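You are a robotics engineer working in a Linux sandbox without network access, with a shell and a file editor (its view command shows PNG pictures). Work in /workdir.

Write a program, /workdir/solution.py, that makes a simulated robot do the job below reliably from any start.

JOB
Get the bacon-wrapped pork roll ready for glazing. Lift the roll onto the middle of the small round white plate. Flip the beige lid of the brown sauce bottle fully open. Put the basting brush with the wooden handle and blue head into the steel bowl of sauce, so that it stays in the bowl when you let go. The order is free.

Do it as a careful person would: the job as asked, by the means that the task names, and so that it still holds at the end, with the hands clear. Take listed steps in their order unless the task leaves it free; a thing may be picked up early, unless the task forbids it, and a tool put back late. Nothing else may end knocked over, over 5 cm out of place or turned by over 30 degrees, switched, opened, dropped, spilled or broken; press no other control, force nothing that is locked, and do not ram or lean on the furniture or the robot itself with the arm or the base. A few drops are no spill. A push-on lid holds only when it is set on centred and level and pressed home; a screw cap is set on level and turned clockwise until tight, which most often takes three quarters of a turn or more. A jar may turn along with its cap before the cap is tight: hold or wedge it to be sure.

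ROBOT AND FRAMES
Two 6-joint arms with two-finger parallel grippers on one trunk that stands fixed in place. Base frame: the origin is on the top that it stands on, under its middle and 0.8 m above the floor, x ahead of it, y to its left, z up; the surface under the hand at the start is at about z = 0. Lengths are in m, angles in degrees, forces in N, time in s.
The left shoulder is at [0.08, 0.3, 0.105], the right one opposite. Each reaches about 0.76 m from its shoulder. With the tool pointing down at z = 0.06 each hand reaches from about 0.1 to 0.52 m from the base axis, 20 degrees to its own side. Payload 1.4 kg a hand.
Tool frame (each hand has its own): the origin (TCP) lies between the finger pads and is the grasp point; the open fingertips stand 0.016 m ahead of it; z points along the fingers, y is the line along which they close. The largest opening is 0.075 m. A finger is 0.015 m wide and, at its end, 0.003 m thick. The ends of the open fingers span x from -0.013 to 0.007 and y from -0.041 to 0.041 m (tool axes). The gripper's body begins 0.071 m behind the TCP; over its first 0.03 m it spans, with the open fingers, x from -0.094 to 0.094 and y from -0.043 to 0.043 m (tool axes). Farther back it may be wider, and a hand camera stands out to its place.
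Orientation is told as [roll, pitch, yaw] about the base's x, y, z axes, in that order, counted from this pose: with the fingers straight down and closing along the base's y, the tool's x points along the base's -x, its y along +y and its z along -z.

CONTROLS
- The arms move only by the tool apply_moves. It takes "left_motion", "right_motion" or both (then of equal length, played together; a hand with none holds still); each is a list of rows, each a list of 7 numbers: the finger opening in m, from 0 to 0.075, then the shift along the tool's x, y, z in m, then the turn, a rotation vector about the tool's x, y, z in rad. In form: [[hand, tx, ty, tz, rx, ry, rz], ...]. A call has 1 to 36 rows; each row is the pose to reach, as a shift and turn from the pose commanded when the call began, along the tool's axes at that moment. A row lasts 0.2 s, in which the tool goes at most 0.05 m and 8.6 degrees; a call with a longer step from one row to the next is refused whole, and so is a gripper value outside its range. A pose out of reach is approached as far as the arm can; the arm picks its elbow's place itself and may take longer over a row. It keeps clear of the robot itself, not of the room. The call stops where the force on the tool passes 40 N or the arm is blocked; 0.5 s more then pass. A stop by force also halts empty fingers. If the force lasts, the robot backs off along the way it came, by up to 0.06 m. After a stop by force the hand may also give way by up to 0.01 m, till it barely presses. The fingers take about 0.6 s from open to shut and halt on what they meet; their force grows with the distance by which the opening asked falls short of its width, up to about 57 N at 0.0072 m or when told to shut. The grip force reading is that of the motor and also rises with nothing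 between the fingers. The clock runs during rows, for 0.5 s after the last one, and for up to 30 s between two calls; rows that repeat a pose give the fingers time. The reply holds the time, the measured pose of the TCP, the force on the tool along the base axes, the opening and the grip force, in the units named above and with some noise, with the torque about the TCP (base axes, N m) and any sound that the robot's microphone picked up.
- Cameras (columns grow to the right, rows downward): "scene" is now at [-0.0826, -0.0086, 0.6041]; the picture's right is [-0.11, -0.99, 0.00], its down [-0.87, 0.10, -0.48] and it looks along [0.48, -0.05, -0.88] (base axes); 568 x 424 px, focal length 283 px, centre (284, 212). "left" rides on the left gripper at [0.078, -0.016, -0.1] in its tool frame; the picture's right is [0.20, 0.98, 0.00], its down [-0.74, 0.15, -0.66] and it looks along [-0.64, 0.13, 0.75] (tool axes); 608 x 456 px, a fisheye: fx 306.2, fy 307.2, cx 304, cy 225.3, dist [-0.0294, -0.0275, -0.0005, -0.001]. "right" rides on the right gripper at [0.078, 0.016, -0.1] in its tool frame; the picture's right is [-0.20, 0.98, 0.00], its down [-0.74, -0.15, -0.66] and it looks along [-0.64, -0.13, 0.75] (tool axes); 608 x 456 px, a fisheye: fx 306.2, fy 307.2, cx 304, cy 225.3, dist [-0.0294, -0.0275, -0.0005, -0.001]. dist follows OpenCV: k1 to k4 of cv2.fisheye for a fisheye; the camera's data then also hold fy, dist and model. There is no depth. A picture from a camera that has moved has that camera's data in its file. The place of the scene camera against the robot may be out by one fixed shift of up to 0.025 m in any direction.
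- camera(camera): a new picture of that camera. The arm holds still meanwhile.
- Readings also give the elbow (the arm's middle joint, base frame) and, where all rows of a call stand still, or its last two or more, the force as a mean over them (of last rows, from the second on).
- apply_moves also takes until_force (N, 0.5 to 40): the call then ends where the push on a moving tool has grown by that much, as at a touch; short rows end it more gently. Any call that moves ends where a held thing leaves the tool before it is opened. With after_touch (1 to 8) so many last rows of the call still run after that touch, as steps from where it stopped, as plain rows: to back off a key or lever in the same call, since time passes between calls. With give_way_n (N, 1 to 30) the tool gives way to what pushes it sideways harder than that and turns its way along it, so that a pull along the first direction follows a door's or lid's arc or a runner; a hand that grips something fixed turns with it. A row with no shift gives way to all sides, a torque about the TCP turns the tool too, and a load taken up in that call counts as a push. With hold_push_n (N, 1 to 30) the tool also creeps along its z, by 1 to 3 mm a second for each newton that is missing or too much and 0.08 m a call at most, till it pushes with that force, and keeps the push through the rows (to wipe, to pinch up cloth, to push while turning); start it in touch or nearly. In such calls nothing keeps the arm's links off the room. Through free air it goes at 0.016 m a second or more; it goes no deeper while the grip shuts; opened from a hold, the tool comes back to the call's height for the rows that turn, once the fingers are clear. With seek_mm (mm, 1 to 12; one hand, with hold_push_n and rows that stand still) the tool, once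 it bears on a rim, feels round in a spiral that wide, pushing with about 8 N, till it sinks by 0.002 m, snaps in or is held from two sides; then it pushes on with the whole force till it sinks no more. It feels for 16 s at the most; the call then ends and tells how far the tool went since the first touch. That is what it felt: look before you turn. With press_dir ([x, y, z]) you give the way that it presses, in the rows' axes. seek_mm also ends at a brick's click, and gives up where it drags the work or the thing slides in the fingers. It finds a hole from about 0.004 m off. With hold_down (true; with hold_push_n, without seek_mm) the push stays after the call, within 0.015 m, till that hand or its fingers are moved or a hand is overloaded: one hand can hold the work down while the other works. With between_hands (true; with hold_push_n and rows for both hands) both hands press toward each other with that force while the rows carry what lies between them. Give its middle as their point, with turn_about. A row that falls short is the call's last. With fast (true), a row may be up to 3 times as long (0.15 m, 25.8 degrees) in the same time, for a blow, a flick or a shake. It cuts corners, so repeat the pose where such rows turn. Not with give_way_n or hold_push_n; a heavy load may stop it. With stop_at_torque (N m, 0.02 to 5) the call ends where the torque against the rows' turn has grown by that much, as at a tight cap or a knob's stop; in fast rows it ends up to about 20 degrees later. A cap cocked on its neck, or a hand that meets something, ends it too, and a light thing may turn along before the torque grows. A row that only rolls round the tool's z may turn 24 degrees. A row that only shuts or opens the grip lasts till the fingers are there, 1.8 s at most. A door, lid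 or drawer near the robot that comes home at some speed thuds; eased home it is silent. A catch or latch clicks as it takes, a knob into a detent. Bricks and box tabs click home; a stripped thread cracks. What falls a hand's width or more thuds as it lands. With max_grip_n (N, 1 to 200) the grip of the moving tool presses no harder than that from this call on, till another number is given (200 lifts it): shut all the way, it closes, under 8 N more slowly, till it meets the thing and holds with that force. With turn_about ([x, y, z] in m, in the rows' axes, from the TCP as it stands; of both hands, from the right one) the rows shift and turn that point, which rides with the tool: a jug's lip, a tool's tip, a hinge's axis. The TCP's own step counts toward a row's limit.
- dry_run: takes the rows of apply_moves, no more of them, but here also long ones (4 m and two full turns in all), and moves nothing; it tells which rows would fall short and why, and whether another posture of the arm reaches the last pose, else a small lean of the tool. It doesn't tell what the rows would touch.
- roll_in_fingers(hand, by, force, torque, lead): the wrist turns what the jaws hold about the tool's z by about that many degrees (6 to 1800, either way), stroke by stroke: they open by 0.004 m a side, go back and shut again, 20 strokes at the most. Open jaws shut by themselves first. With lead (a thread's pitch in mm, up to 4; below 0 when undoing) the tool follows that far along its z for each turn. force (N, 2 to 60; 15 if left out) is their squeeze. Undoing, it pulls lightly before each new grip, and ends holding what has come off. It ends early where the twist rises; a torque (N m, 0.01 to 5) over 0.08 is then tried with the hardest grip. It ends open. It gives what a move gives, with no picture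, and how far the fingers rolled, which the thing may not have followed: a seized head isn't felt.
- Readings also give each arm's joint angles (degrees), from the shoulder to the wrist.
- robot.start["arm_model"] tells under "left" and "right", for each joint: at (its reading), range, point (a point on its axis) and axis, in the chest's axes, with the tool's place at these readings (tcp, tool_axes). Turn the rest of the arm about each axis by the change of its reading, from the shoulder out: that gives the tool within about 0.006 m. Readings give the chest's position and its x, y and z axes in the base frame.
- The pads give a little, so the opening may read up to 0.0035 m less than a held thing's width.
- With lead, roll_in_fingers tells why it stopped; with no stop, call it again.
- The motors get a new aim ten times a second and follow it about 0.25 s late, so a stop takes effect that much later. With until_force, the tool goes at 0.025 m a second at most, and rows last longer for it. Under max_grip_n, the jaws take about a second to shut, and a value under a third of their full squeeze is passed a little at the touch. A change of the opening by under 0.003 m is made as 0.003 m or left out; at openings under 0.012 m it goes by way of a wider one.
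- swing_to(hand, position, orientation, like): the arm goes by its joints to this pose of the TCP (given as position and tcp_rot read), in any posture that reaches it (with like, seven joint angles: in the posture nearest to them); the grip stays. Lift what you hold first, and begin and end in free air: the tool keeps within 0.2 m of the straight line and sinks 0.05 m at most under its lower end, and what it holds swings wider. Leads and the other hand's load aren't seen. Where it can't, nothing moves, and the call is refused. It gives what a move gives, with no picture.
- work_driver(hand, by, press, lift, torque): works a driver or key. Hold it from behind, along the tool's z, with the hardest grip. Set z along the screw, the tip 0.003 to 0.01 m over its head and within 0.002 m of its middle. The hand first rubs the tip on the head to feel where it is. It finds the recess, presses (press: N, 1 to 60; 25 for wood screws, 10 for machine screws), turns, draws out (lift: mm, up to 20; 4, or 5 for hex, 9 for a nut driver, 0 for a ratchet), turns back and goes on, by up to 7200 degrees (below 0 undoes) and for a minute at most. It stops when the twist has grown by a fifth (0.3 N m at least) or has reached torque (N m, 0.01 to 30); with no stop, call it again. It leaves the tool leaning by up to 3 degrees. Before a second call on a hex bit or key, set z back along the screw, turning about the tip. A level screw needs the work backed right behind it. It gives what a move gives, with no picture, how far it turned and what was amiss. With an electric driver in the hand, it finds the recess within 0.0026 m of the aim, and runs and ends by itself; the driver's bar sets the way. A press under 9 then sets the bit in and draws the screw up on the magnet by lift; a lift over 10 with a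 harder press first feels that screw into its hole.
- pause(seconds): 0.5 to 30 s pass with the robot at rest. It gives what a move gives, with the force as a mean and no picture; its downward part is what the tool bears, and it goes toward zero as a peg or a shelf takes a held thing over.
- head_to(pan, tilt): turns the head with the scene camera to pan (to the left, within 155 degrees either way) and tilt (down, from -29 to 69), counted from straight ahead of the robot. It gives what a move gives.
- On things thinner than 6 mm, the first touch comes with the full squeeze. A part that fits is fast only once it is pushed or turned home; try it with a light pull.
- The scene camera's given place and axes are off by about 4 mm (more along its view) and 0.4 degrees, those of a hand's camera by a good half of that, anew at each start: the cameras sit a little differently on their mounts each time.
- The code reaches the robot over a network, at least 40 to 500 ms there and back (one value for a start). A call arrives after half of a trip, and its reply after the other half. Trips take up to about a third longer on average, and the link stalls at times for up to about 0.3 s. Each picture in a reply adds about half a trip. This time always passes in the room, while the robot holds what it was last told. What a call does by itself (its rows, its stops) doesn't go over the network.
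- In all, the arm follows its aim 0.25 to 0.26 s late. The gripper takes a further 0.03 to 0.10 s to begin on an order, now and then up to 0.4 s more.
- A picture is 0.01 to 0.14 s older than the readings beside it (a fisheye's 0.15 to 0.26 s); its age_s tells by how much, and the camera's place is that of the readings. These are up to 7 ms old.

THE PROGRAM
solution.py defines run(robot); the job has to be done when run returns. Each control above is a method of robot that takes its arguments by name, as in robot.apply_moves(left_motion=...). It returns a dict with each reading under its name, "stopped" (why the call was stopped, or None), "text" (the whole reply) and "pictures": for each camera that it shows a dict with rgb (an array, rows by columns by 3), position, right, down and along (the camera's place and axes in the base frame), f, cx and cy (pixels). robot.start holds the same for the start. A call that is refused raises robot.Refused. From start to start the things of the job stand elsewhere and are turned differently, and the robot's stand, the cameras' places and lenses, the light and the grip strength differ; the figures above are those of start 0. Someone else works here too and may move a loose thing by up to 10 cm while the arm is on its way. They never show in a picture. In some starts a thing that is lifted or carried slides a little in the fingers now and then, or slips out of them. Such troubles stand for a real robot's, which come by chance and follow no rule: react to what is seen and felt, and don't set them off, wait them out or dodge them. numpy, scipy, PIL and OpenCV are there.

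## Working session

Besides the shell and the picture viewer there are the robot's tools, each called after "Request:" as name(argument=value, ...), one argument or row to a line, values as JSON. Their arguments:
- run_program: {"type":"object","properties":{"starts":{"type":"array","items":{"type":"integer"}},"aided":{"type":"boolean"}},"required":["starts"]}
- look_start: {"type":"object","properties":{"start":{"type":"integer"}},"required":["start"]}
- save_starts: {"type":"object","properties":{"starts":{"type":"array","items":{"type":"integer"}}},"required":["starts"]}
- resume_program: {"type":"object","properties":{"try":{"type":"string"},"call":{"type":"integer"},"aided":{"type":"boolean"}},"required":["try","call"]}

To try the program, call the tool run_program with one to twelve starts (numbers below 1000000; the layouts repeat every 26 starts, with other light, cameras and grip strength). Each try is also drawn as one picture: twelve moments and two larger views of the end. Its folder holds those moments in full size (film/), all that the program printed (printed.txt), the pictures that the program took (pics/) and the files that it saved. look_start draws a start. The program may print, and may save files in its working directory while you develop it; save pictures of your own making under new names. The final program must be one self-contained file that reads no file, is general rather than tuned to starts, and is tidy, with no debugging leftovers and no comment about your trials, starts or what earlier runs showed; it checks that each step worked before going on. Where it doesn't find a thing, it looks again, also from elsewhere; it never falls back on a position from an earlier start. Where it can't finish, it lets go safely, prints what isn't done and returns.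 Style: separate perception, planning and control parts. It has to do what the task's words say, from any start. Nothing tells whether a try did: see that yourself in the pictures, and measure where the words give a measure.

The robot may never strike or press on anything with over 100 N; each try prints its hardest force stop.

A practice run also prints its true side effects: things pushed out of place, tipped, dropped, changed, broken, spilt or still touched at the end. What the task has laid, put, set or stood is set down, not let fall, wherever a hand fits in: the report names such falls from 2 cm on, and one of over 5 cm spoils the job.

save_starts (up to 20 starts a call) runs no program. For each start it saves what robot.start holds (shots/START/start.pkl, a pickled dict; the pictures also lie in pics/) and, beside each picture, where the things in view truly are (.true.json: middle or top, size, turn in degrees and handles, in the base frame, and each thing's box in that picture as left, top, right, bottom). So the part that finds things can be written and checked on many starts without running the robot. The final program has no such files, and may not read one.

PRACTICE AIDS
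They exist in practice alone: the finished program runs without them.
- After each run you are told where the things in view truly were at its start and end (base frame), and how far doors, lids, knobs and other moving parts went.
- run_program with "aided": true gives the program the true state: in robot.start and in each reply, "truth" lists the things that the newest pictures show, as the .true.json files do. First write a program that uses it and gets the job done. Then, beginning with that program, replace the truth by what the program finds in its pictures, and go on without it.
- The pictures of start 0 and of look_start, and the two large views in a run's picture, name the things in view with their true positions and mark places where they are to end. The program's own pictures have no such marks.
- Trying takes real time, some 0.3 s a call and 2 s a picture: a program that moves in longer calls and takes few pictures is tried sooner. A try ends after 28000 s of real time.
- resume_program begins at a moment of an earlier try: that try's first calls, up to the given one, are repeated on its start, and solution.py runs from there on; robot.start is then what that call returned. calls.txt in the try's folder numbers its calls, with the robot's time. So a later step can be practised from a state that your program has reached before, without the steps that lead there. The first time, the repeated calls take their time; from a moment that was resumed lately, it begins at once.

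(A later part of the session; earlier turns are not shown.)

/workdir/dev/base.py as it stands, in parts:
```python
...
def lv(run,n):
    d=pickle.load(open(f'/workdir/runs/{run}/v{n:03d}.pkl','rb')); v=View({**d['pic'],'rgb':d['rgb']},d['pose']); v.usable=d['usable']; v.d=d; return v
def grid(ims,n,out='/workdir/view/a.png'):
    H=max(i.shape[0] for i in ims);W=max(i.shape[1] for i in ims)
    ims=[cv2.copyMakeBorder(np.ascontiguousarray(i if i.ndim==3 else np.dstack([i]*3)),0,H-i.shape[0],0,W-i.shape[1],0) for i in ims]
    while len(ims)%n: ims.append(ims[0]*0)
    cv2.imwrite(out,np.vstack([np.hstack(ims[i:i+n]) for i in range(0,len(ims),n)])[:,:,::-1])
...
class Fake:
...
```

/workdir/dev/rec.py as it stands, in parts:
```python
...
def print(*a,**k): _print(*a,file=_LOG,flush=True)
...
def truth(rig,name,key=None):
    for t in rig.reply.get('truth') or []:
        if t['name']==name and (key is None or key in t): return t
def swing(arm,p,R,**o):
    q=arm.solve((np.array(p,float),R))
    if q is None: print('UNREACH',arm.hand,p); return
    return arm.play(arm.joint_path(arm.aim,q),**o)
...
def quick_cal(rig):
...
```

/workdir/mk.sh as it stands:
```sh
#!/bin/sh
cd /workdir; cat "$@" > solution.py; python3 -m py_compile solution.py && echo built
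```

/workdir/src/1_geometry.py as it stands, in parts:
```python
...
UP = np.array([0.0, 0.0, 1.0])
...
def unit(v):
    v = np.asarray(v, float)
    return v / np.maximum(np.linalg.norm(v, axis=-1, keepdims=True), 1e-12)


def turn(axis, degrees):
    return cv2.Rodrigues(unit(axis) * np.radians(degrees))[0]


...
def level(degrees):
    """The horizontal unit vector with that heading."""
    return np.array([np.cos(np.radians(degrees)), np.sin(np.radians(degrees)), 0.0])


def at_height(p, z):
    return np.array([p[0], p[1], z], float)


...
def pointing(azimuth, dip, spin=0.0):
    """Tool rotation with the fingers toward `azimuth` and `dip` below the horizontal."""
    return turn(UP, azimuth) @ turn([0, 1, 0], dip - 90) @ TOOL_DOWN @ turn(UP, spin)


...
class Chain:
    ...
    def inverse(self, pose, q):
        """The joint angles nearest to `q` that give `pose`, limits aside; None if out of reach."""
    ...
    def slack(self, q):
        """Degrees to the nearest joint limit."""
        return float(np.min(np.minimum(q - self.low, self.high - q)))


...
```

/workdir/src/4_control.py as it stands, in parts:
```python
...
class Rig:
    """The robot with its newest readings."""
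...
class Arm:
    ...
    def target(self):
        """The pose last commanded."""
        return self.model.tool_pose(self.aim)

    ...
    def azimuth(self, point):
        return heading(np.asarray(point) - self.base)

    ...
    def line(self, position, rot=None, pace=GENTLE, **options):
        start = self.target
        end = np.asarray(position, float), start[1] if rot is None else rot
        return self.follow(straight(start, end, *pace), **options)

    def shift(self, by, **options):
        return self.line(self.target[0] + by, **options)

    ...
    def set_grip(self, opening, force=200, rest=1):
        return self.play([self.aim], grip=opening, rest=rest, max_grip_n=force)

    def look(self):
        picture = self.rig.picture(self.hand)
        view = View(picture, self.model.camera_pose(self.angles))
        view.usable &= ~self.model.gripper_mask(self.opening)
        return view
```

Request:
run_program(
  starts=[0],
  aided=true,
)

```text
start 0: the program ran to its end; ended at 49 s after 43 calls; force stops 0; side effects: sauce brush is still touched; picture: runs/011_start0/film.png
truly, at the start (base frame, m): bacon-wrapped pork roll middle [0.438, 0.284, 0.043]; side plate top [0.38, -0.02, 0.006], turned -90.0 degrees; sauce flip lid middle [0.239, 0.1, 0.191], turned to -0.0 degrees (shut 0.0, open 150.0); pastry brush middle [0.251, -0.171, 0.022], turned -92.0 degrees; steel sauce bowl middle [0.44, -0.185, 0.026], turned -90.0 degrees; clear zip bag middle [0.466, 0.287, 0.02], its own corners [[0.355, 0.435, 0.02], [0.329, 0.163, 0.02], [0.578, 0.139, 0.02], [0.604, 0.411, 0.02]], 100% lying open; pounded pork cutlet middle [0.376, -0.386, 0.007]; ham slice middle [0.487, -0.337, 0.003], its own corners [[0.437,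 -0.287, 0.003], [0.437, -0.387, 0.003], [0.537, -0.387, 0.003], [0.537, -0.287, 0.003]], 100% lying open; white prep tray middle [0.485, -0.39, 0.008], turned -90.0 degrees; tongs middle [0.268, -0.386, 0.015], turned -90.0 degrees; slab of sliced bacon middle [0.354, 0.474, 0.026]; shaker flap middle [0.539, 0.442, 0.167], turned to 62.0 degrees (shut 0.0, open 130.0); black sifter cap middle [0.542, 0.448, 0.145], turned -90.0 degrees; barbecue rub shaker middle [0.542, 0.448, 0.086], turned -90.0 degrees; Swiss cheese slice middle [0.487, -0.445, 0.003], its own corners [[0.442, -0.4, 0.003], [0.442, -0.49, 0.003], [0.532, -0.49, 0.003], [0.532, -0.4, 0.003]], 100% lying open; bamboo cutting board middle [0.59, 0.287, 0.01], turned -92.0 degrees
truly, at the end (base frame, m): bacon-wrapped pork roll middle [0.428, 0.273, 0.043]; side plate top [0.38, -0.02, 0.006], turned -90.0 degrees; sauce flip lid middle [0.239, 0.1, 0.191], turned to -0.0 degrees (shut 0.0, open 150.0); pastry brush middle [0.252, -0.171, 0.1], turned -92.0 degrees; steel sauce bowl middle [0.44, -0.185, 0.026], turned -90.0 degrees; side plate middle [0.38, -0.02, 0.01], turned -90.0 degrees; barbecue sauce bottle middle [0.24, 0.1, 0.093], turned -90.0 degrees; clear zip bag middle [0.456, 0.278, 0.02], its own corners [[0.333, 0.417, 0.02], [0.329, 0.143, 0.02], [0.579, 0.14, 0.02], [0.583, 0.414, 0.02]], 100% lying open; shaker flap middle [0.539, 0.442, 0.167], turned to 62.0 degrees (shut 0.0, open 130.0); tongs middle [0.268, -0.386, 0.015], turned -90.0 degrees; black sifter cap middle [0.542, 0.448, 0.145], turned -90.0 degrees; slab of sliced bacon middle [0.354, 0.474, 0.026]; bacon wrapper middle [0.346, 0.498, 0.018], its own corners [[0.187, 0.54, 0.023], [0.229, 0.368, 0.0], [0.525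, 0.465, 0.02], [0.382, 0.596, 0.07]], 99% lying open; pounded pork cutlet middle [0.376, -0.386, 0.007]; barbecue rub shaker middle [0.542, 0.448, 0.086], turned -90.0 degrees; ham slice middle [0.487, -0.337, 0.003], its own corners [[0.437, -0.287, 0.003], [0.437, -0.387, 0.003], [0.537, -0.387, 0.003], [0.537, -0.287, 0.003]], 100% lying open
truly, parts that move: sauce flip lid turns from 0 (shut) to 150 (open) degrees: -0 at the start, -0 to -0 on the way, -0 at the end; shaker flap turns from 0 (shut) to 130 (open) degrees: 62 at the start, 62 to 62 on the way, 62 at the end
```

```bash
cd /workdir && tail -n +3 runs/011_start0/log.txt | sed "s/'//g; s/bacon-wrapped pork //"
```

```text
UNREACH left [0.4204 0.3363 0.1618]
    roll {centre: [0.438, 0.284, 0.043], corners: [[0.469, 0.234, 0.046], [0.456, 0.331, 0.045], [0.404, 0.325, 0.044], [0.425, 0.235, 0.037]], top_z: 0.069}
l t6.9 aim [0.425  0.307  0.0984] err [-1.2 -0.2  0.8] F [ 1.1 -0.7  0.5] w 0.075 0.0 
    roll {centre: [0.438, 0.284, 0.043], corners: [[0.469, 0.234, 0.046], [0.456, 0.331, 0.045], [0.404, 0.325, 0.044], [0.425, 0.235, 0.037]], top_z: 0.069}
l t7.8 aim [0.425  0.307  0.0984] err [-1.2 -0.2  0.7] F [-0.9 -0.8  0.5] w 0.075 0.1 
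l t9.4 aim [0.429 0.282 0.044] err [23.3  2.1 18.2] F [0.4 3.1 8.9] w 0.075 0.1 
l t13.3 aim [0.429 0.282 0.044] err [22.1  1.7 15.7] F [0.1 1.1 6.4] w 0.0455 4.0 
    roll {centre: [0.449, 0.275, 0.046], corners: [[0.483, 0.23, 0.043], [0.455, 0.327, 0.04], [0.417, 0.318, 0.054], [0.428, 0.225, 0.036]], top_z: 0.075}
l t15.9 aim [0.427  0.2823 0.0849] err [0. 0. 0.] F [3.8 0.  1. ] w 0.017 0.1 stopped in row 4 (left hand): the held thing left the tool; the commanded pose is now the measured one
    roll {centre: [0.428, 0.273, 0.043], corners: [[0.464, 0.225, 0.046], [0.443, 0.321, 0.046], [0.392, 0.311, 0.044], [0.419, 0.223, 0.037]], top_z: 0.069}
l t21.0 aim [ 0.371 -0.022  0.095] err [ 2.  -1.   1.9] F [-3.3  3.  -1.5] w 0.0 11.2 
    roll {centre: [0.428, 0.273, 0.043], corners: [[0.463, 0.225, 0.046], [0.443, 0.321, 0.046], [0.392, 0.311, 0.044], [0.419, 0.223, 0.037]], top_z: 0.069}
l t22.7 aim [ 0.371 -0.022  0.04 ] err [1.1 0.4 1.9] F [0.4 0.8 0.8] w 0.0 11.1 
    roll {centre: [0.428, 0.273, 0.043], corners: [[0.463, 0.225, 0.046], [0.443, 0.321, 0.046], [0.392, 0.311, 0.044], [0.419, 0.223, 0.037]], top_z: 0.069}
l t23.8 aim [ 0.371 -0.022  0.035] err [0.6 1.3 1.4] F [ 2.8 -1.2  1.1] w 0.0 12.3 
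    roll {centre: [0.428, 0.273, 0.043], corners: [[0.463, 0.225, 0.046], [0.443, 0.321, 0.046], [0.392, 0.311, 0.044], [0.419, 0.223, 0.037]], top_z: 0.069}
l t24.9 aim [ 0.3709 -0.0219  0.03  ] err [0.3 1.  1.3] F [ 0.4 -1.1  1.3] w 0.0 11.5 
    roll {centre: [0.428, 0.273, 0.043], corners: [[0.463, 0.225, 0.046], [0.443, 0.321, 0.046], [0.392, 0.311, 0.044], [0.419, 0.223, 0.037]], top_z: 0.069}
l t26.0 aim [ 0.3709 -0.0219  0.025 ] err [0.7 1.6 0.7] F [ 0.2 -0.4  1.5] w 0.0 11.5 
    roll {centre: [0.428, 0.273, 0.043], corners: [[0.463, 0.225, 0.046], [0.443, 0.321, 0.046], [0.392, 0.311, 0.044], [0.419, 0.223, 0.037]], top_z: 0.069}
l t27.8 aim [ 0.3709 -0.0219  0.025 ] err [0.9 0.6 1. ] F [-1.5  0.9 -0.4] w 0.075 0.1 
l t30.1 aim [0.3498 0.0147 0.1157] err [ 1.8 -0.7 -1.6] F [ 0.  -1.1 -1.1] w 0.075 0.0 
    roll {centre: [0.428, 0.273, 0.043], corners: [[0.463, 0.225, 0.046], [0.443, 0.321, 0.046], [0.392, 0.311, 0.044], [0.419, 0.223, 0.037]], top_z: 0.069}
l t33.0 aim [0.33 0.3  0.24] err [ 1.7 -0.8  0.1] F [ 0.8 -0.2  1.1] w 0.075 0.1 
r t36.2 aim [ 0.24  -0.138  0.16 ] err [-1.3 -0.9 -0.8] F [-0.1  0.4  1.4] w 0.0451 0.1 
    pastry brush {centre: [0.251, -0.171, 0.022], size: [0.206, 0.036, 0.011], yaw: -92.0, tilt: 11, foot_top_z: [-0.002, 0.045], handles: [[0.253, -0.133, 0.015]]}
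r t37.7 aim [ 0.24  -0.138  0.08 ] err [-3.6 -1.  -1.3] F [-1.9 -1.2  0.4] w 0.0451 0.0 
    pastry brush {centre: [0.251, -0.171, 0.022], size: [0.206, 0.036, 0.011], yaw: -92.0, tilt: 11, foot_top_z: [-0.002, 0.045], handles: [[0.253, -0.133, 0.015]]}
r t38.8 aim [ 0.24  -0.138  0.05 ] err [-3.4 -1.  -1.1] F [-1.2 -0.2 -0.6] w 0.0451 0.0 
    pastry brush {centre: [0.251, -0.171, 0.022], size: [0.206, 0.036, 0.011], yaw: -92.0, tilt: 11, foot_top_z: [-0.002, 0.045], handles: [[0.253, -0.133, 0.015]]}
r t39.8 aim [ 0.24  -0.138  0.05 ] err [-3.4 -1.1 -1.4] F [-0.3 -1.1  1. ] w 0.0451 0.1 
r t40.9 aim [ 0.24  -0.138  0.026] err [-3.9 -1.2 -1.1] F [-1.6 -1.3  0. ] w 0.0451 0.0 
r t42.6 aim [ 0.2361 -0.1389  0.0124] err [0. 0. 0.] F [-1.3 -1.7  2.1] w 0.0451 0.2 stopped in row 5 (right hand): the force on the tool changed by as much as was asked; the commanded pose now lies on the rows line, as far along as the tool got
r t43.7 aim [ 0.2361 -0.1389  0.0144] err [ 0.4  0.5 -0.7] F [-0.7 -0.3 -1.2] w 0.0451 0.0 
r t46.9 aim [ 0.2361 -0.1389  0.0144] err [ 0.5 -0.   0. ] F [-1.   0.  -0.6] w 0.0166 21.5 
    pastry brush {centre: [0.252, -0.171, 0.022], size: [0.206, 0.036, 0.011], yaw: -92.0, tilt: 14, foot_top_z: [-0.004, 0.047], handles: [[0.254, -0.133, 0.015]]}
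r t49.0 aim [ 0.2361 -0.1389  0.0944] err [ 2.   1.  -1.2] F [ 1.   0.1 -2.5] w 0.0166 21.2 
    pastry brush {centre: [0.252, -0.171, 0.1], size: [0.206, 0.036, 0.011], yaw: -92.0, tilt: 14, foot_top_z: [0.075, 0.125], handles: [[0.253, -0.133, 0.093]]}
```

```bash
cd /workdir && cat > /tmp/v.py <<'EOF'
exec(open('/workdir/dev/base.py').read())
ims=[]
for n in (1,2,3,4,5,6,13,14,17):
    v=lv('011_start0',n); ims.append(np.clip(v.rgb*1.3,0,255).astype(np.uint8))
grid(ims,3)
EOF
python3 /tmp/v.py
```

```text
(no output)
```

View /workdir/view/a.png

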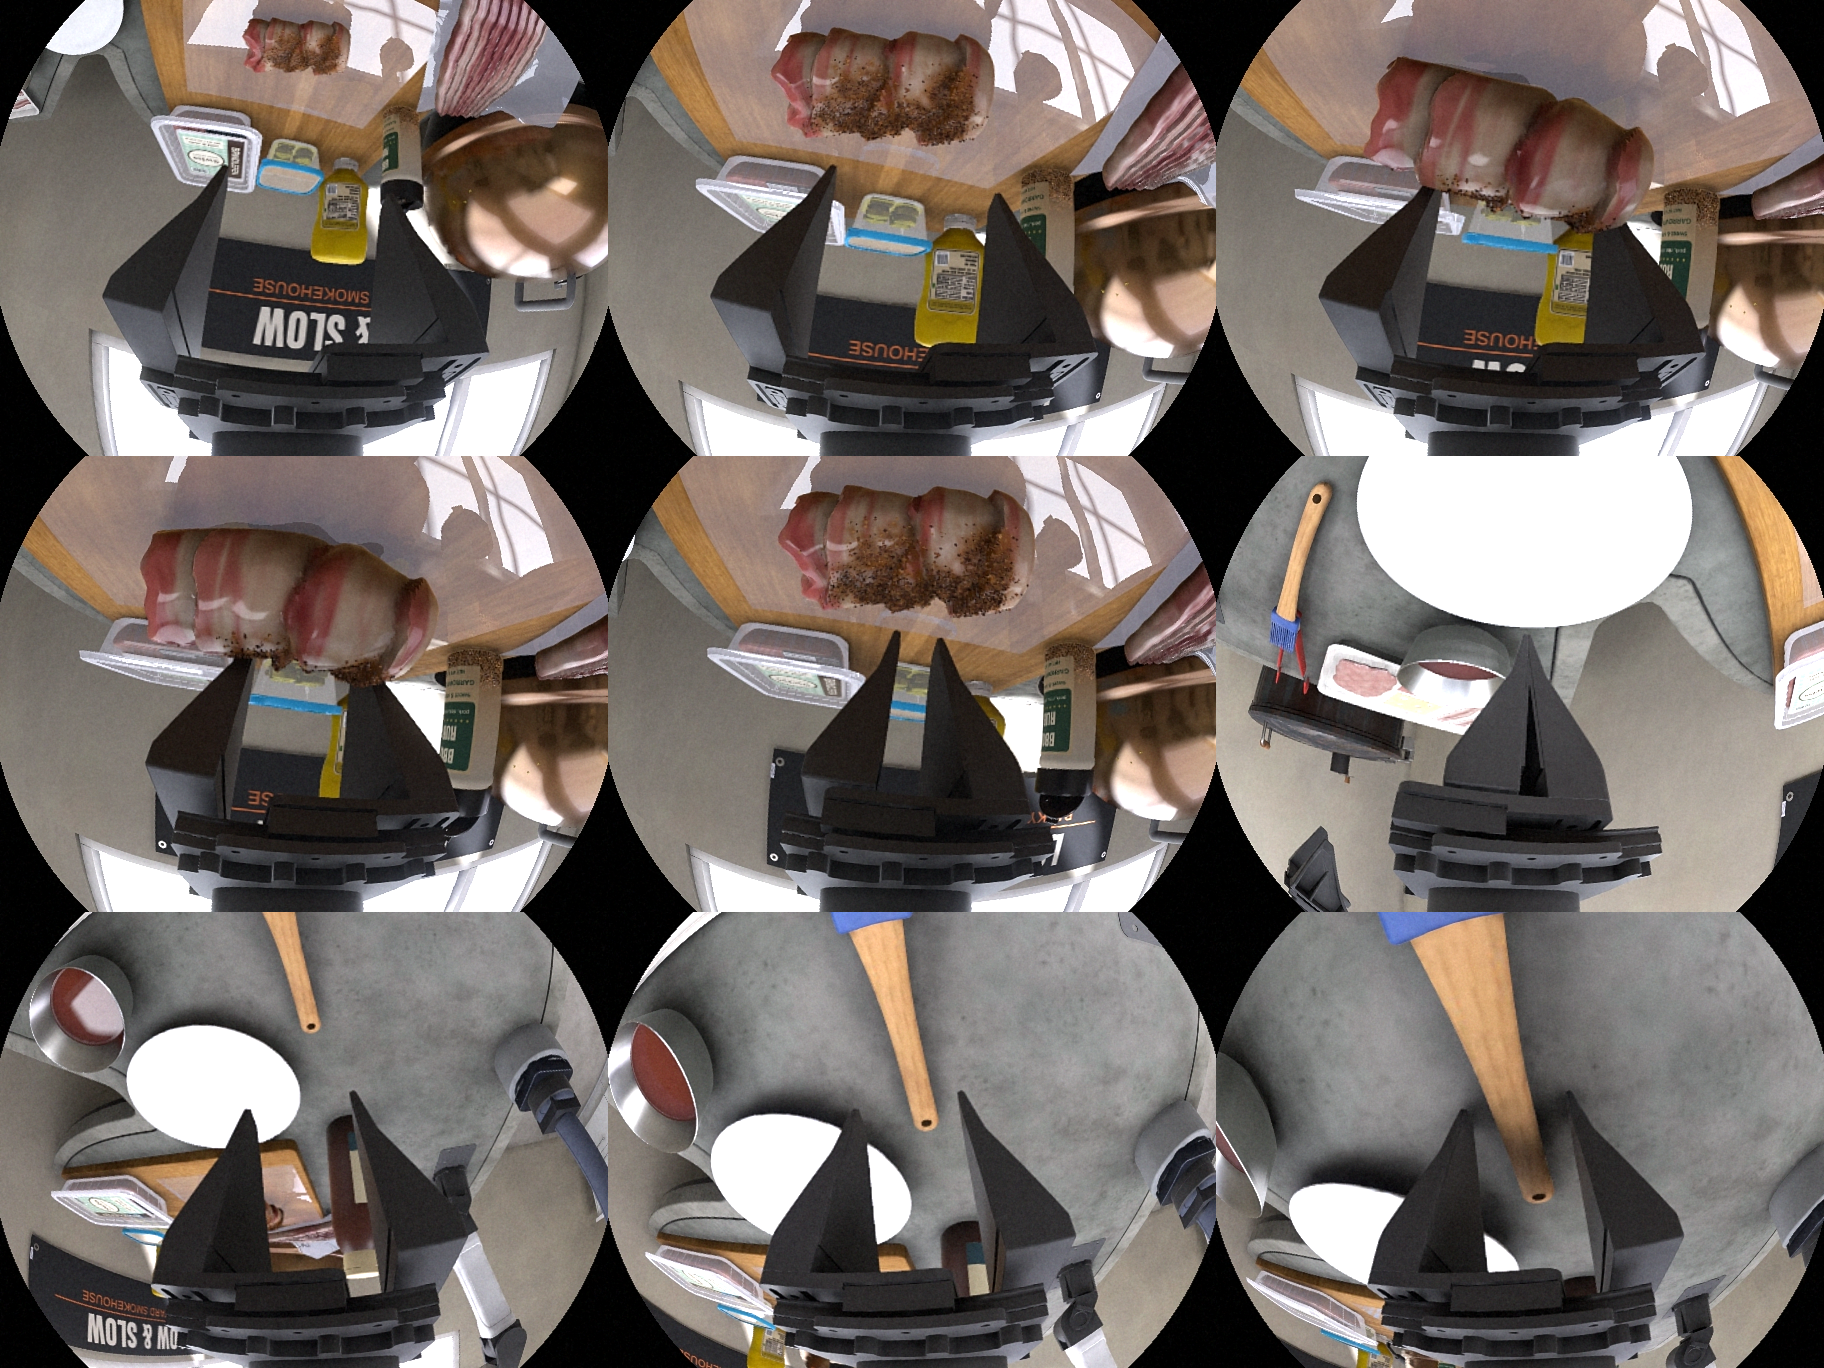

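```bash
cd /workdir && cat > /tmp/k.py <<'EOF'
exec(open('/workdir/dev/base.py').read())
rig=Rig(Fake(0))
def sl(arm,p,R):
    q=arm.chain.inverse((np.array(p),R),np.array([arm.azimuth(p),25,76,70,90,0.]))
    return -99 if q is None else round(arm.chain.slack(q))
for dy in (0,-.1):
  for h in ('left','right'):
    a=rig.arms[h]; print(dy,h)
    for az in (-81,99):
      for dip in (90,80,70,65,60,55,50):
        R=pointing(az,dip); c=np.array([.438,.284+dy,.045]); p=np.array([.38,-.02+dy,.03])
        pl=max((min(sl(a,p+[0,0,z],pointing(a.azimuth(p)+d,dip)) for z in (0,.07)),d) for d in (-30,0,30))
        if h=='left' or sl(a,c,R)>0: print('  ',az,dip,[sl(a,c+[0,0,z],R) for z in (0,.04,.06,.08,.12)],pl)
EOF
python3 /tmp/k.py
```

```text
0 left
   -81 90 [24, 15, 11, 6, -4] (-99, 30)
   -81 80 [26, 18, 13, 9, -1] (10, 0)
   -81 70 [28, 19, 15, 10, 0] (29, 0)
   -81 65 [29, 20, 16, 11, 1] (38, 0)
   -81 60 [29, 20, 16, 11, 1] (46, 0)
   -81 55 [29, 20, 16, 11, 2] (55, 0)
   -81 50 [28, 20, 15, 11, 1] (63, 0)
   99 90 [23, 17, 13, 8, -2] (-99, 30)
   99 80 [19, 14, 9, 5, -5] (10, 0)
   99 70 [13, 10, 5, 0, -10] (29, 0)
   99 65 [11, 7, 2, -2, -13] (38, 0)
   99 60 [8, 4, 0, -5, -16] (46, 0)
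   99 55 [4, 1, -4, -9, -19] (55, 0)
   99 50 [0, -3, -7, -12, -23] (63, 0)
0 right
-0.1 left
   -81 90 [21, 12, 7, 2, -9] (-99, 30)
   -81 80 [27, 18, 14, 9, -2] (-99, 30)
   -81 70 [33, 24, 20, 15, 5] (-99, 30)
   -81 65 [35, 27, 22, 18, 8] (23, 0)
   -81 60 [38, 29, 25, 20, 11] (36, 0)
   -81 55 [41, 32, 28, 23, 14] (46, 0)
   -81 50 [43, 34, 30, 26, 16] (56, 0)
   99 90 [8, 8, 8, 8, -2] (-99, 30)
   99 80 [4, 4, 4, 0, -10] (-99, 30)
   99 70 [-2, -2, -3, -8, -20] (-99, 30)
   99 65 [-4, -4, -8, -13, -26] (23, 0)
   99 60 [-7, -8, -13, -18, -34] (36, 0)
   99 55 [-11, -13, -18, -24, -99] (46, 0)
   99 50 [-14, -19, -24, -31, -99] (56, 0)
-0.1 right
```

```bash
cd /workdir && cat > dev/e7.py <<'EOF'
def tp(rig,name,*keys):
    t=truth(rig,name); print('   ',t and {k:t[k] for k in t if k not in('name','box','size')}); return t
def run(robot):
    rig=Rig(robot); quick_cal(rig); L,R=rig.arms['left'],rig.arms['right']
    dL=np.array([-.009,-.002,-.001]); dR=np.array([-.013,-.005,-.003])
    ROLL='bacon-wrapped pork roll'
    rot=pointing(-81,65); c=np.array([.438,.284,.045])+dL
    swing(L,c+[-.02,.03,.11],pointing(-50,60),rest=1); L.look()
    swing(L,c-rot[:,2]*.07,rot,rest=1); L.look(); t=tp(rig,ROLL); c=np.array(t['centre'])+dL+[0,0,.002]
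    L.line(c-rot[:,2]*.06); L.line(c,rest=1); L.look()
    L.set_grip(0,6,5); L.look(); tp(rig,ROLL)
    L.shift([0,0,.05],rest=1); L.look(); tp(rig,ROLL)
    p=np.array([.38,-.02,.006+.025])+dL
    L.line(at_height(p,.095),pointing(-60,65),rest=1); L.look(); tp(rig,ROLL)
    L.line(p+[0,0,.01],rest=1); L.look(); tp(rig,ROLL)
    for k in range(4): L.shift([0,0,-.005],rest=1); L.look(); tp(rig,ROLL)
    L.set_grip(.075,200,3); L.look(); L.shift(-L.target[1][:,2]*.08,rest=1); L.look(); tp(rig,ROLL)
    swing(L,[.33,.3,.24],pointing(0,55))
    # brush
    BR='pastry brush'
    t=dict(handles=[[.253,-.133,.015]],yaw=-92)
    for h in (.16,.08):
        g=np.array(t['handles'][0])+dR
        swing(R,at_height(g,h),pointing(t['yaw']+180,75 if h>.1 else 90),grip=.045,rest=1)
        R.look(); t=tp(rig,BR)
    g=np.array(t['handles'][0])+dR; rot=pointing(t['yaw']+180,90)
    R.line(at_height(g,.05),rot); R.line(at_height(g,.0145),rest=1)
    R.set_grip(0,25,3); R.look(); t=tp(rig,BR)
    R.shift([0,0,.08],rest=1); R.look(); t=tp(rig,BR)
    p,rot=R.pose; d=unit(np.array(t['centre'])-t['handles'][0]); d=turn(np.cross(level(t['yaw']),UP),t['tilt'])@level(t['yaw'])
    tip=np.array(t['centre'])+dR+d*.103; tipT=rot.T@(tip-p); print('tip in tool',tipT,d)
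    bowl=np.array([.44,-.185,0])+dR
    AZ=70; rot=pointing(AZ,90-t['tilt']-30)
    at=lambda r,z:bowl-level(AZ)*r+[0,0,z]-rot@tipT
    swing(R,at(.0,.09),rot,rest=1); R.look(); tp(rig,BR)
    for r,z in ((.02,.05),(.025,.03),(.025,.02),(.028,.015),(.03,.01),(.034,.008),(.038,.008)):
        R.line(at(r,z),rest=1); R.look(); tp(rig,BR); tp(rig,'steel sauce bowl')
    R.set_grip(.04,200,5); R.look(); tp(rig,BR)
    R.shift(-R.target[1][:,2]*.06,rest=3); R.look(); tp(rig,BR)
    swing(R,[.33,-.3,.24],pointing(0,55),rest=3); R.look(); tp(rig,BR)
EOF
./mk.sh src/[1234]_*.py dev/rec.py dev/e7.py
```

```text
built
```

Request:
run_program(
  starts=[0],
  aided=true,
)

```text
start 0: the program ran to its end; ended at 64 s after 62 calls; force stops 0; side effects: none; picture: runs/012_start0/film.png
truly, at the start (base frame, m): bacon-wrapped pork roll middle [0.438, 0.284, 0.043]; side plate top [0.38, -0.02, 0.006], turned -90.0 degrees; sauce flip lid middle [0.239, 0.1, 0.191], turned to -0.0 degrees (shut 0.0, open 150.0); pastry brush middle [0.251, -0.171, 0.022], turned -92.0 degrees; steel sauce bowl middle [0.44, -0.185, 0.026], turned -90.0 degrees; clear zip bag middle [0.466, 0.287, 0.02], its own corners [[0.355, 0.435, 0.02], [0.329, 0.163, 0.02], [0.578, 0.139, 0.02], [0.604, 0.411, 0.02]], 100% lying open; pounded pork cutlet middle [0.376, -0.386, 0.007]; ham slice middle [0.487, -0.337, 0.003], its own corners [[0.437, -0.287, 0.003], [0.437, -0.387, 0.003], [0.537, -0.387, 0.003], [0.537, -0.287, 0.003]], 100% lying open; white prep tray middle [0.485, -0.39, 0.008], turned -90.0 degrees; tongs middle [0.268, -0.386, 0.015], turned -90.0 degrees; slab of sliced bacon middle [0.354, 0.474, 0.026]; shaker flap middle [0.539, 0.442, 0.167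], turned to 62.0 degrees (shut 0.0, open 130.0); black sifter cap middle [0.542, 0.448, 0.145], turned -90.0 degrees; barbecue rub shaker middle [0.542, 0.448, 0.086], turned -90.0 degrees; Swiss cheese slice middle [0.487, -0.445, 0.003], its own corners [[0.442, -0.4, 0.003], [0.442, -0.49, 0.003], [0.532, -0.49, 0.003], [0.532, -0.4, 0.003]], 100% lying open; bamboo cutting board middle [0.59, 0.287, 0.01], turned -92.0 degrees
truly, at the end (base frame, m): bacon-wrapped pork roll middle [0.384, -0.02, 0.029]; side plate top [0.38, -0.02, 0.006], turned -90.0 degrees; sauce flip lid middle [0.239, 0.1, 0.191], turned to -0.0 degrees (shut 0.0, open 150.0); pastry brush middle [0.458, -0.133, 0.058], turned -110.0 degrees; steel sauce bowl middle [0.44, -0.185, 0.026], turned -90.0 degrees; tongs middle [0.268, -0.386, 0.015], turned -90.0 degrees; clear zip bag middle [0.469, 0.288, 0.02], its own corners [[0.355, 0.434, 0.02], [0.334, 0.161, 0.02], [0.583, 0.142, 0.02], [0.604, 0.415, 0.02]], 100% lying open; pounded pork cutlet middle [0.376, -0.386, 0.007]; barbecue sauce bottle middle [0.24, 0.1, 0.093], turned -90.0 degrees; black sifter cap middle [0.542, 0.448, 0.145], turned -90.0 degrees; slab of sliced bacon middle [0.354, 0.474, 0.026]; ham slice middle [0.487, -0.337, 0.003], its own corners [[0.437, -0.287, 0.003], [0.437, -0.387, 0.003], [0.537, -0.387, 0.003], [0.537, -0.287, 0.003]], 100% lying open; bacon wrapper middle [0.346, 0.498, 0.018], its own corners [[0.187, 0.54, 0.023], [0.229, 0.368, 0.0], [0.525, 0.465, 0.02], [0.382, 0.596, 0.07]], 99% lying open; barbecue rub shaker middle [0.542, 0.448, 0.086], turned -90.0 degrees; white prep tray middle [0.485, -0.39, 0.008], turned -90.0 degrees; Swiss cheese slice middle [0.487, -0.445, 0.003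], its own corners [[0.442, -0.4, 0.003], [0.442, -0.49, 0.003], [0.532, -0.49, 0.003], [0.532, -0.4, 0.003]], 100% lying open
truly, parts that move: sauce flip lid turns from 0 (shut) to 150 (open) degrees: -0 at the start, -0 to -0 on the way, -0 at the end; shaker flap turns from 0 (shut) to 130 (open) degrees: 62 at the start, 62 to 62 on the way, 62 at the end
```

```bash
cd /workdir && tail -n +3 runs/012_start0/log.txt | sed "s/'//g; s/corners.*top_z//; s/foot_top_z//"
```

```text
l t6.0 aim [0.409 0.312 0.154] err [-1.8 -0.4  0.1] F [-2.8 -0.8 -1.7] w 0.075 0.0 
l t7.9 aim [0.4244 0.3112 0.1075] err [-0.7 -0.1  0.3] F [-4.5 -1.1 -2.6] w 0.075 0.0 
    {centre: [0.438, 0.284, 0.043], : 0.069}
l t8.8 aim [0.425  0.307  0.0984] err [-0.7 -0.7  2.3] F [1.7 1.  1.7] w 0.075 0.1 
l t10.4 aim [0.429 0.282 0.044] err [-0.3  0.1  1.5] F [-0.2 -0.3  1.5] w 0.075 0.1 
l t13.9 aim [0.429 0.282 0.044] err [-1.4 -0.   0.2] F [2.9 1.3 2.4] w 0.0495 5.8 
    {centre: [0.442, 0.285, 0.044], : 0.07}
l t15.6 aim [0.429 0.282 0.094] err [-0.8  0.1 -2.4] F [-0.2 -0.9 -3.3] w 0.0492 4.8 
    {centre: [0.441, 0.285, 0.087], : 0.114}
l t20.7 aim [ 0.371 -0.022  0.095] err [-2.9  1.8 -1.1] F [-1.3  1.7 -2.4] w 0.0492 5.1 
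    {centre: [0.383, -0.017, 0.088], : 0.115}
l t22.4 aim [ 0.371 -0.022  0.04 ] err [-3.4  2.2 -0.2] F [ 0.2  1.6 -0.5] w 0.0492 5.6 
    {centre: [0.383, -0.017, 0.034], : 0.06}
l t23.5 aim [ 0.371 -0.022  0.035] err [-3.1  1.7  0.3] F [ 0.8 -1.1  2.1] w 0.0492 5.2 
    {centre: [0.383, -0.017, 0.03], : 0.057}
l t24.6 aim [ 0.3709 -0.0219  0.03  ] err [-1.9  1.6  2.3] F [-0.6  0.5  4.5] w 0.0492 5.7 
    {centre: [0.384, -0.018, 0.03], : 0.056}
l t25.7 aim [ 0.3709 -0.0219  0.025 ] err [-1.2  0.5  4. ] F [0.  0.3 5.8] w 0.0495 6.1 
    {centre: [0.385, -0.019, 0.029], : 0.055}
l t26.8 aim [ 0.3709 -0.0219  0.02  ] err [ 0.  -0.6  5.5] F [-1.   1.6  7.9] w 0.0495 5.9 
    {centre: [0.386, -0.02, 0.029], : 0.055}
l t28.5 aim [ 0.3709 -0.0219  0.02  ] err [-0.4  0.4  1.5] F [-0.7  0.   2.3] w 0.075 0.1 
l t30.6 aim [0.354  0.0074 0.0925] err [ 0.2  1.1 -1.1] F [ 0.7  0.1 -1.9] w 0.075 0.1 
    {centre: [0.384, -0.02, 0.029], : 0.055}
l t33.7 aim [0.33 0.3  0.24] err [ 1.4 -0.3  0.4] F [1.6 0.  2.5] w 0.075 0.0 
r t36.9 aim [ 0.24  -0.138  0.16 ] err [1.5 0.4 0.1] F [-1.  0. -1.] w 0.0451 0.0 
    {centre: [0.251, -0.171, 0.022], yaw: -92.0, tilt: 11, : [-0.002, 0.045], handles: [[0.253, -0.133, 0.015]]}
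r t38.4 aim [ 0.24  -0.138  0.08 ] err [-1.6 -0.2  0.9] F [ 0.8 -1.   1.2] w 0.0451 0.1 
    {centre: [0.251, -0.171, 0.022], yaw: -92.0, tilt: 11, : [-0.002, 0.045], handles: [[0.253, -0.133, 0.015]]}
r t39.5 aim [ 0.24  -0.138  0.05 ] err [-1.3  0.7  1.2] F [-0.3 -0.3  0.5] w 0.0451 0.0 
r t40.9 aim [ 0.24   -0.138   0.0145] err [-1.4  0.2  0.9] F [-0.7 -0.8  1.7] w 0.0451 0.2 
r t43.7 aim [ 0.24   -0.138   0.0145] err [-0.4  0.1  0.3] F [-2.2 -1.2  0.1] w 0.0166 21.4 
    {centre: [0.254, -0.171, 0.022], yaw: -93.0, tilt: 11, : [-0.002, 0.046], handles: [[0.257, -0.133, 0.015]]}
r t45.8 aim [ 0.24   -0.138   0.0945] err [ 1.   1.2 -1.5] F [-0.4  0.1 -2.6] w 0.0163 21.1 
    {centre: [0.255, -0.172, 0.097], yaw: -92.0, tilt: 8, : [0.078, 0.117], handles: [[0.256, -0.134, 0.092]]}
tip in tool [ 0.142 -0.002 -0.016] [-0.0346 -0.9897  0.1392]
r t48.3 aim [ 0.4667 -0.0749  0.1619] err [-0.3 -1.7  0.5] F [-4.5 -2.  -2.3] w 0.0163 21.0 
    {centre: [0.467, -0.104, 0.146], yaw: -110.0, tilt: 31, : [0.088, 0.204], handles: [[0.478, -0.072, 0.165]]}
r t49.8 aim [ 0.4599 -0.0937  0.1219] err [-0.8 -0.1 -2.1] F [3.8 0.5 0.8] w 0.0163 20.6 
    {centre: [0.461, -0.119, 0.103], yaw: -110.0, tilt: 30, : [0.045, 0.161], handles: [[0.472, -0.088, 0.122]]}
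    {centre: [0.44, -0.185, 0.026], yaw: -90.0, tilt: 0, : [0.0, 0.053]}
r t51.1 aim [ 0.4582 -0.0984  0.1019] err [-0.7 -0.5 -1.2] F [2.9 2.1 0.5] w 0.0163 21.0 
    {centre: [0.46, -0.124, 0.084], yaw: -110.0, tilt: 30, : [0.026, 0.141], handles: [[0.471, -0.093, 0.103]]}
    {centre: [0.44, -0.185, 0.026], yaw: -90.0, tilt: 0, : [0.0, 0.053]}
r t52.2 aim [ 0.4582 -0.0984  0.0919] err [-0.7 -0.5 -0.6] F [1.5 0.  0.9] w 0.0163 20.6 
    {centre: [0.46, -0.124, 0.075], yaw: -110.0, tilt: 31, : [0.017, 0.133], handles: [[0.472, -0.093, 0.094]]}
    {centre: [0.44, -0.185, 0.026], yaw: -90.0, tilt: 0, : [0.0, 0.053]}
r t53.3 aim [ 0.4572 -0.1012  0.0869] err [-1.1 -0.1 -2.3] F [ 3.1  0.5 -0.3] w 0.0163 20.9 
    {centre: [0.459, -0.127, 0.068], yaw: -110.0, tilt: 30, : [0.01, 0.126], handles: [[0.47, -0.095, 0.087]]}
    {centre: [0.44, -0.185, 0.026], yaw: -90.0, tilt: 0, : [0.0, 0.053]}
r t54.4 aim [ 0.4565 -0.1031  0.0819] err [-1.3 -0.8 -2.7] F [3.9 0.9 0.6] w 0.0163 21.0 
    {centre: [0.458, -0.129, 0.063], yaw: -110.0, tilt: 30, : [0.005, 0.12], handles: [[0.47, -0.097, 0.081]]}
    {centre: [0.44, -0.185, 0.026], yaw: -90.0, tilt: 0, : [0.0, 0.053]}
r t55.5 aim [ 0.4551 -0.1068  0.0799] err [-0.2  0.2 -2.4] F [4.6 2.8 1.6] w 0.0163 21.0 
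    {centre: [0.458, -0.132, 0.061], yaw: -110.0, tilt: 30, : [0.003, 0.119], handles: [[0.469, -0.1, 0.08]]}
    {centre: [0.44, -0.185, 0.026], yaw: -90.0, tilt: 0, : [0.0, 0.053]}
r t56.6 aim [ 0.4537 -0.1106  0.0798] err [-0.4  1.2 -0.8] F [5.6 1.7 0.9] w 0.0163 20.9 
    {centre: [0.456, -0.134, 0.062], yaw: -110.0, tilt: 31, : [0.004, 0.12], handles: [[0.468, -0.103, 0.081]]}
    {centre: [0.44, -0.185, 0.026], yaw: -90.0, tilt: 0, : [0.0, 0.053]}
r t58.7 aim [ 0.4537 -0.1106  0.0798] err [-0.7  1.4 -1.2] F [ 3.9  1.6 -0.1] w 0.0405 0.0 
    {centre: [0.458, -0.133, 0.058], yaw: -110.0, tilt: 28, : [0.005, 0.112], handles: [[0.47, -0.1, 0.076]]}
r t60.9 aim [ 0.4411 -0.1453  0.1271] err [ 0.7 -0.3 -1.7] F [-0.5  0.3 -0.7] w 0.0405 0.0 
    {centre: [0.458, -0.133, 0.058], yaw: -110.0, tilt: 28, : [0.005, 0.112], handles: [[0.47, -0.1, 0.076]]}
r t64.2 aim [ 0.33 -0.3   0.24] err [0.6 1.6 0.6] F [0.9 0.  1.8] w 0.0405 0.0 
    {centre: [0.458, -0.133, 0.058], yaw: -110.0, tilt: 28, : [0.005, 0.112], handles: [[0.47, -0.1, 0.076]]}
```

View /workdir/runs/012_start0/film.png

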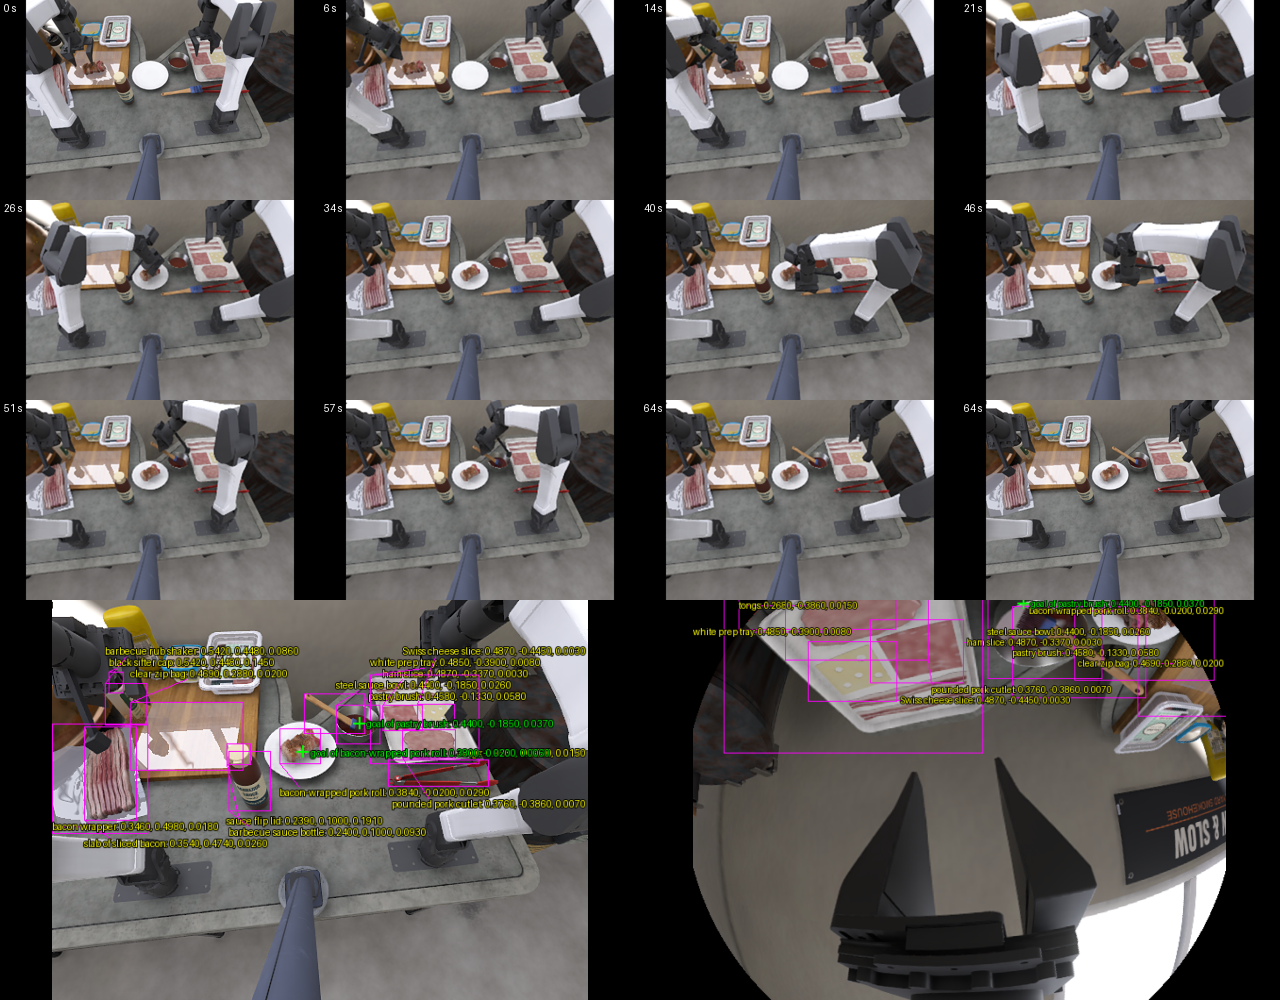

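```bash
cd /workdir && cat > /tmp/v.py <<'EOF'
exec(open('/workdir/dev/base.py').read())
ims=[]
for n in (1,2,4,5,6,13,16,17,18,25,27,28):
    v=lv('012_start0',n); ims.append(cv2.resize(np.clip(v.rgb*1.2,0,255).astype(np.uint8),None,fx=.75,fy=.75,interpolation=cv2.INTER_AREA))
grid(ims,4)
EOF
python3 /tmp/v.py
```

```text
(no output)
```

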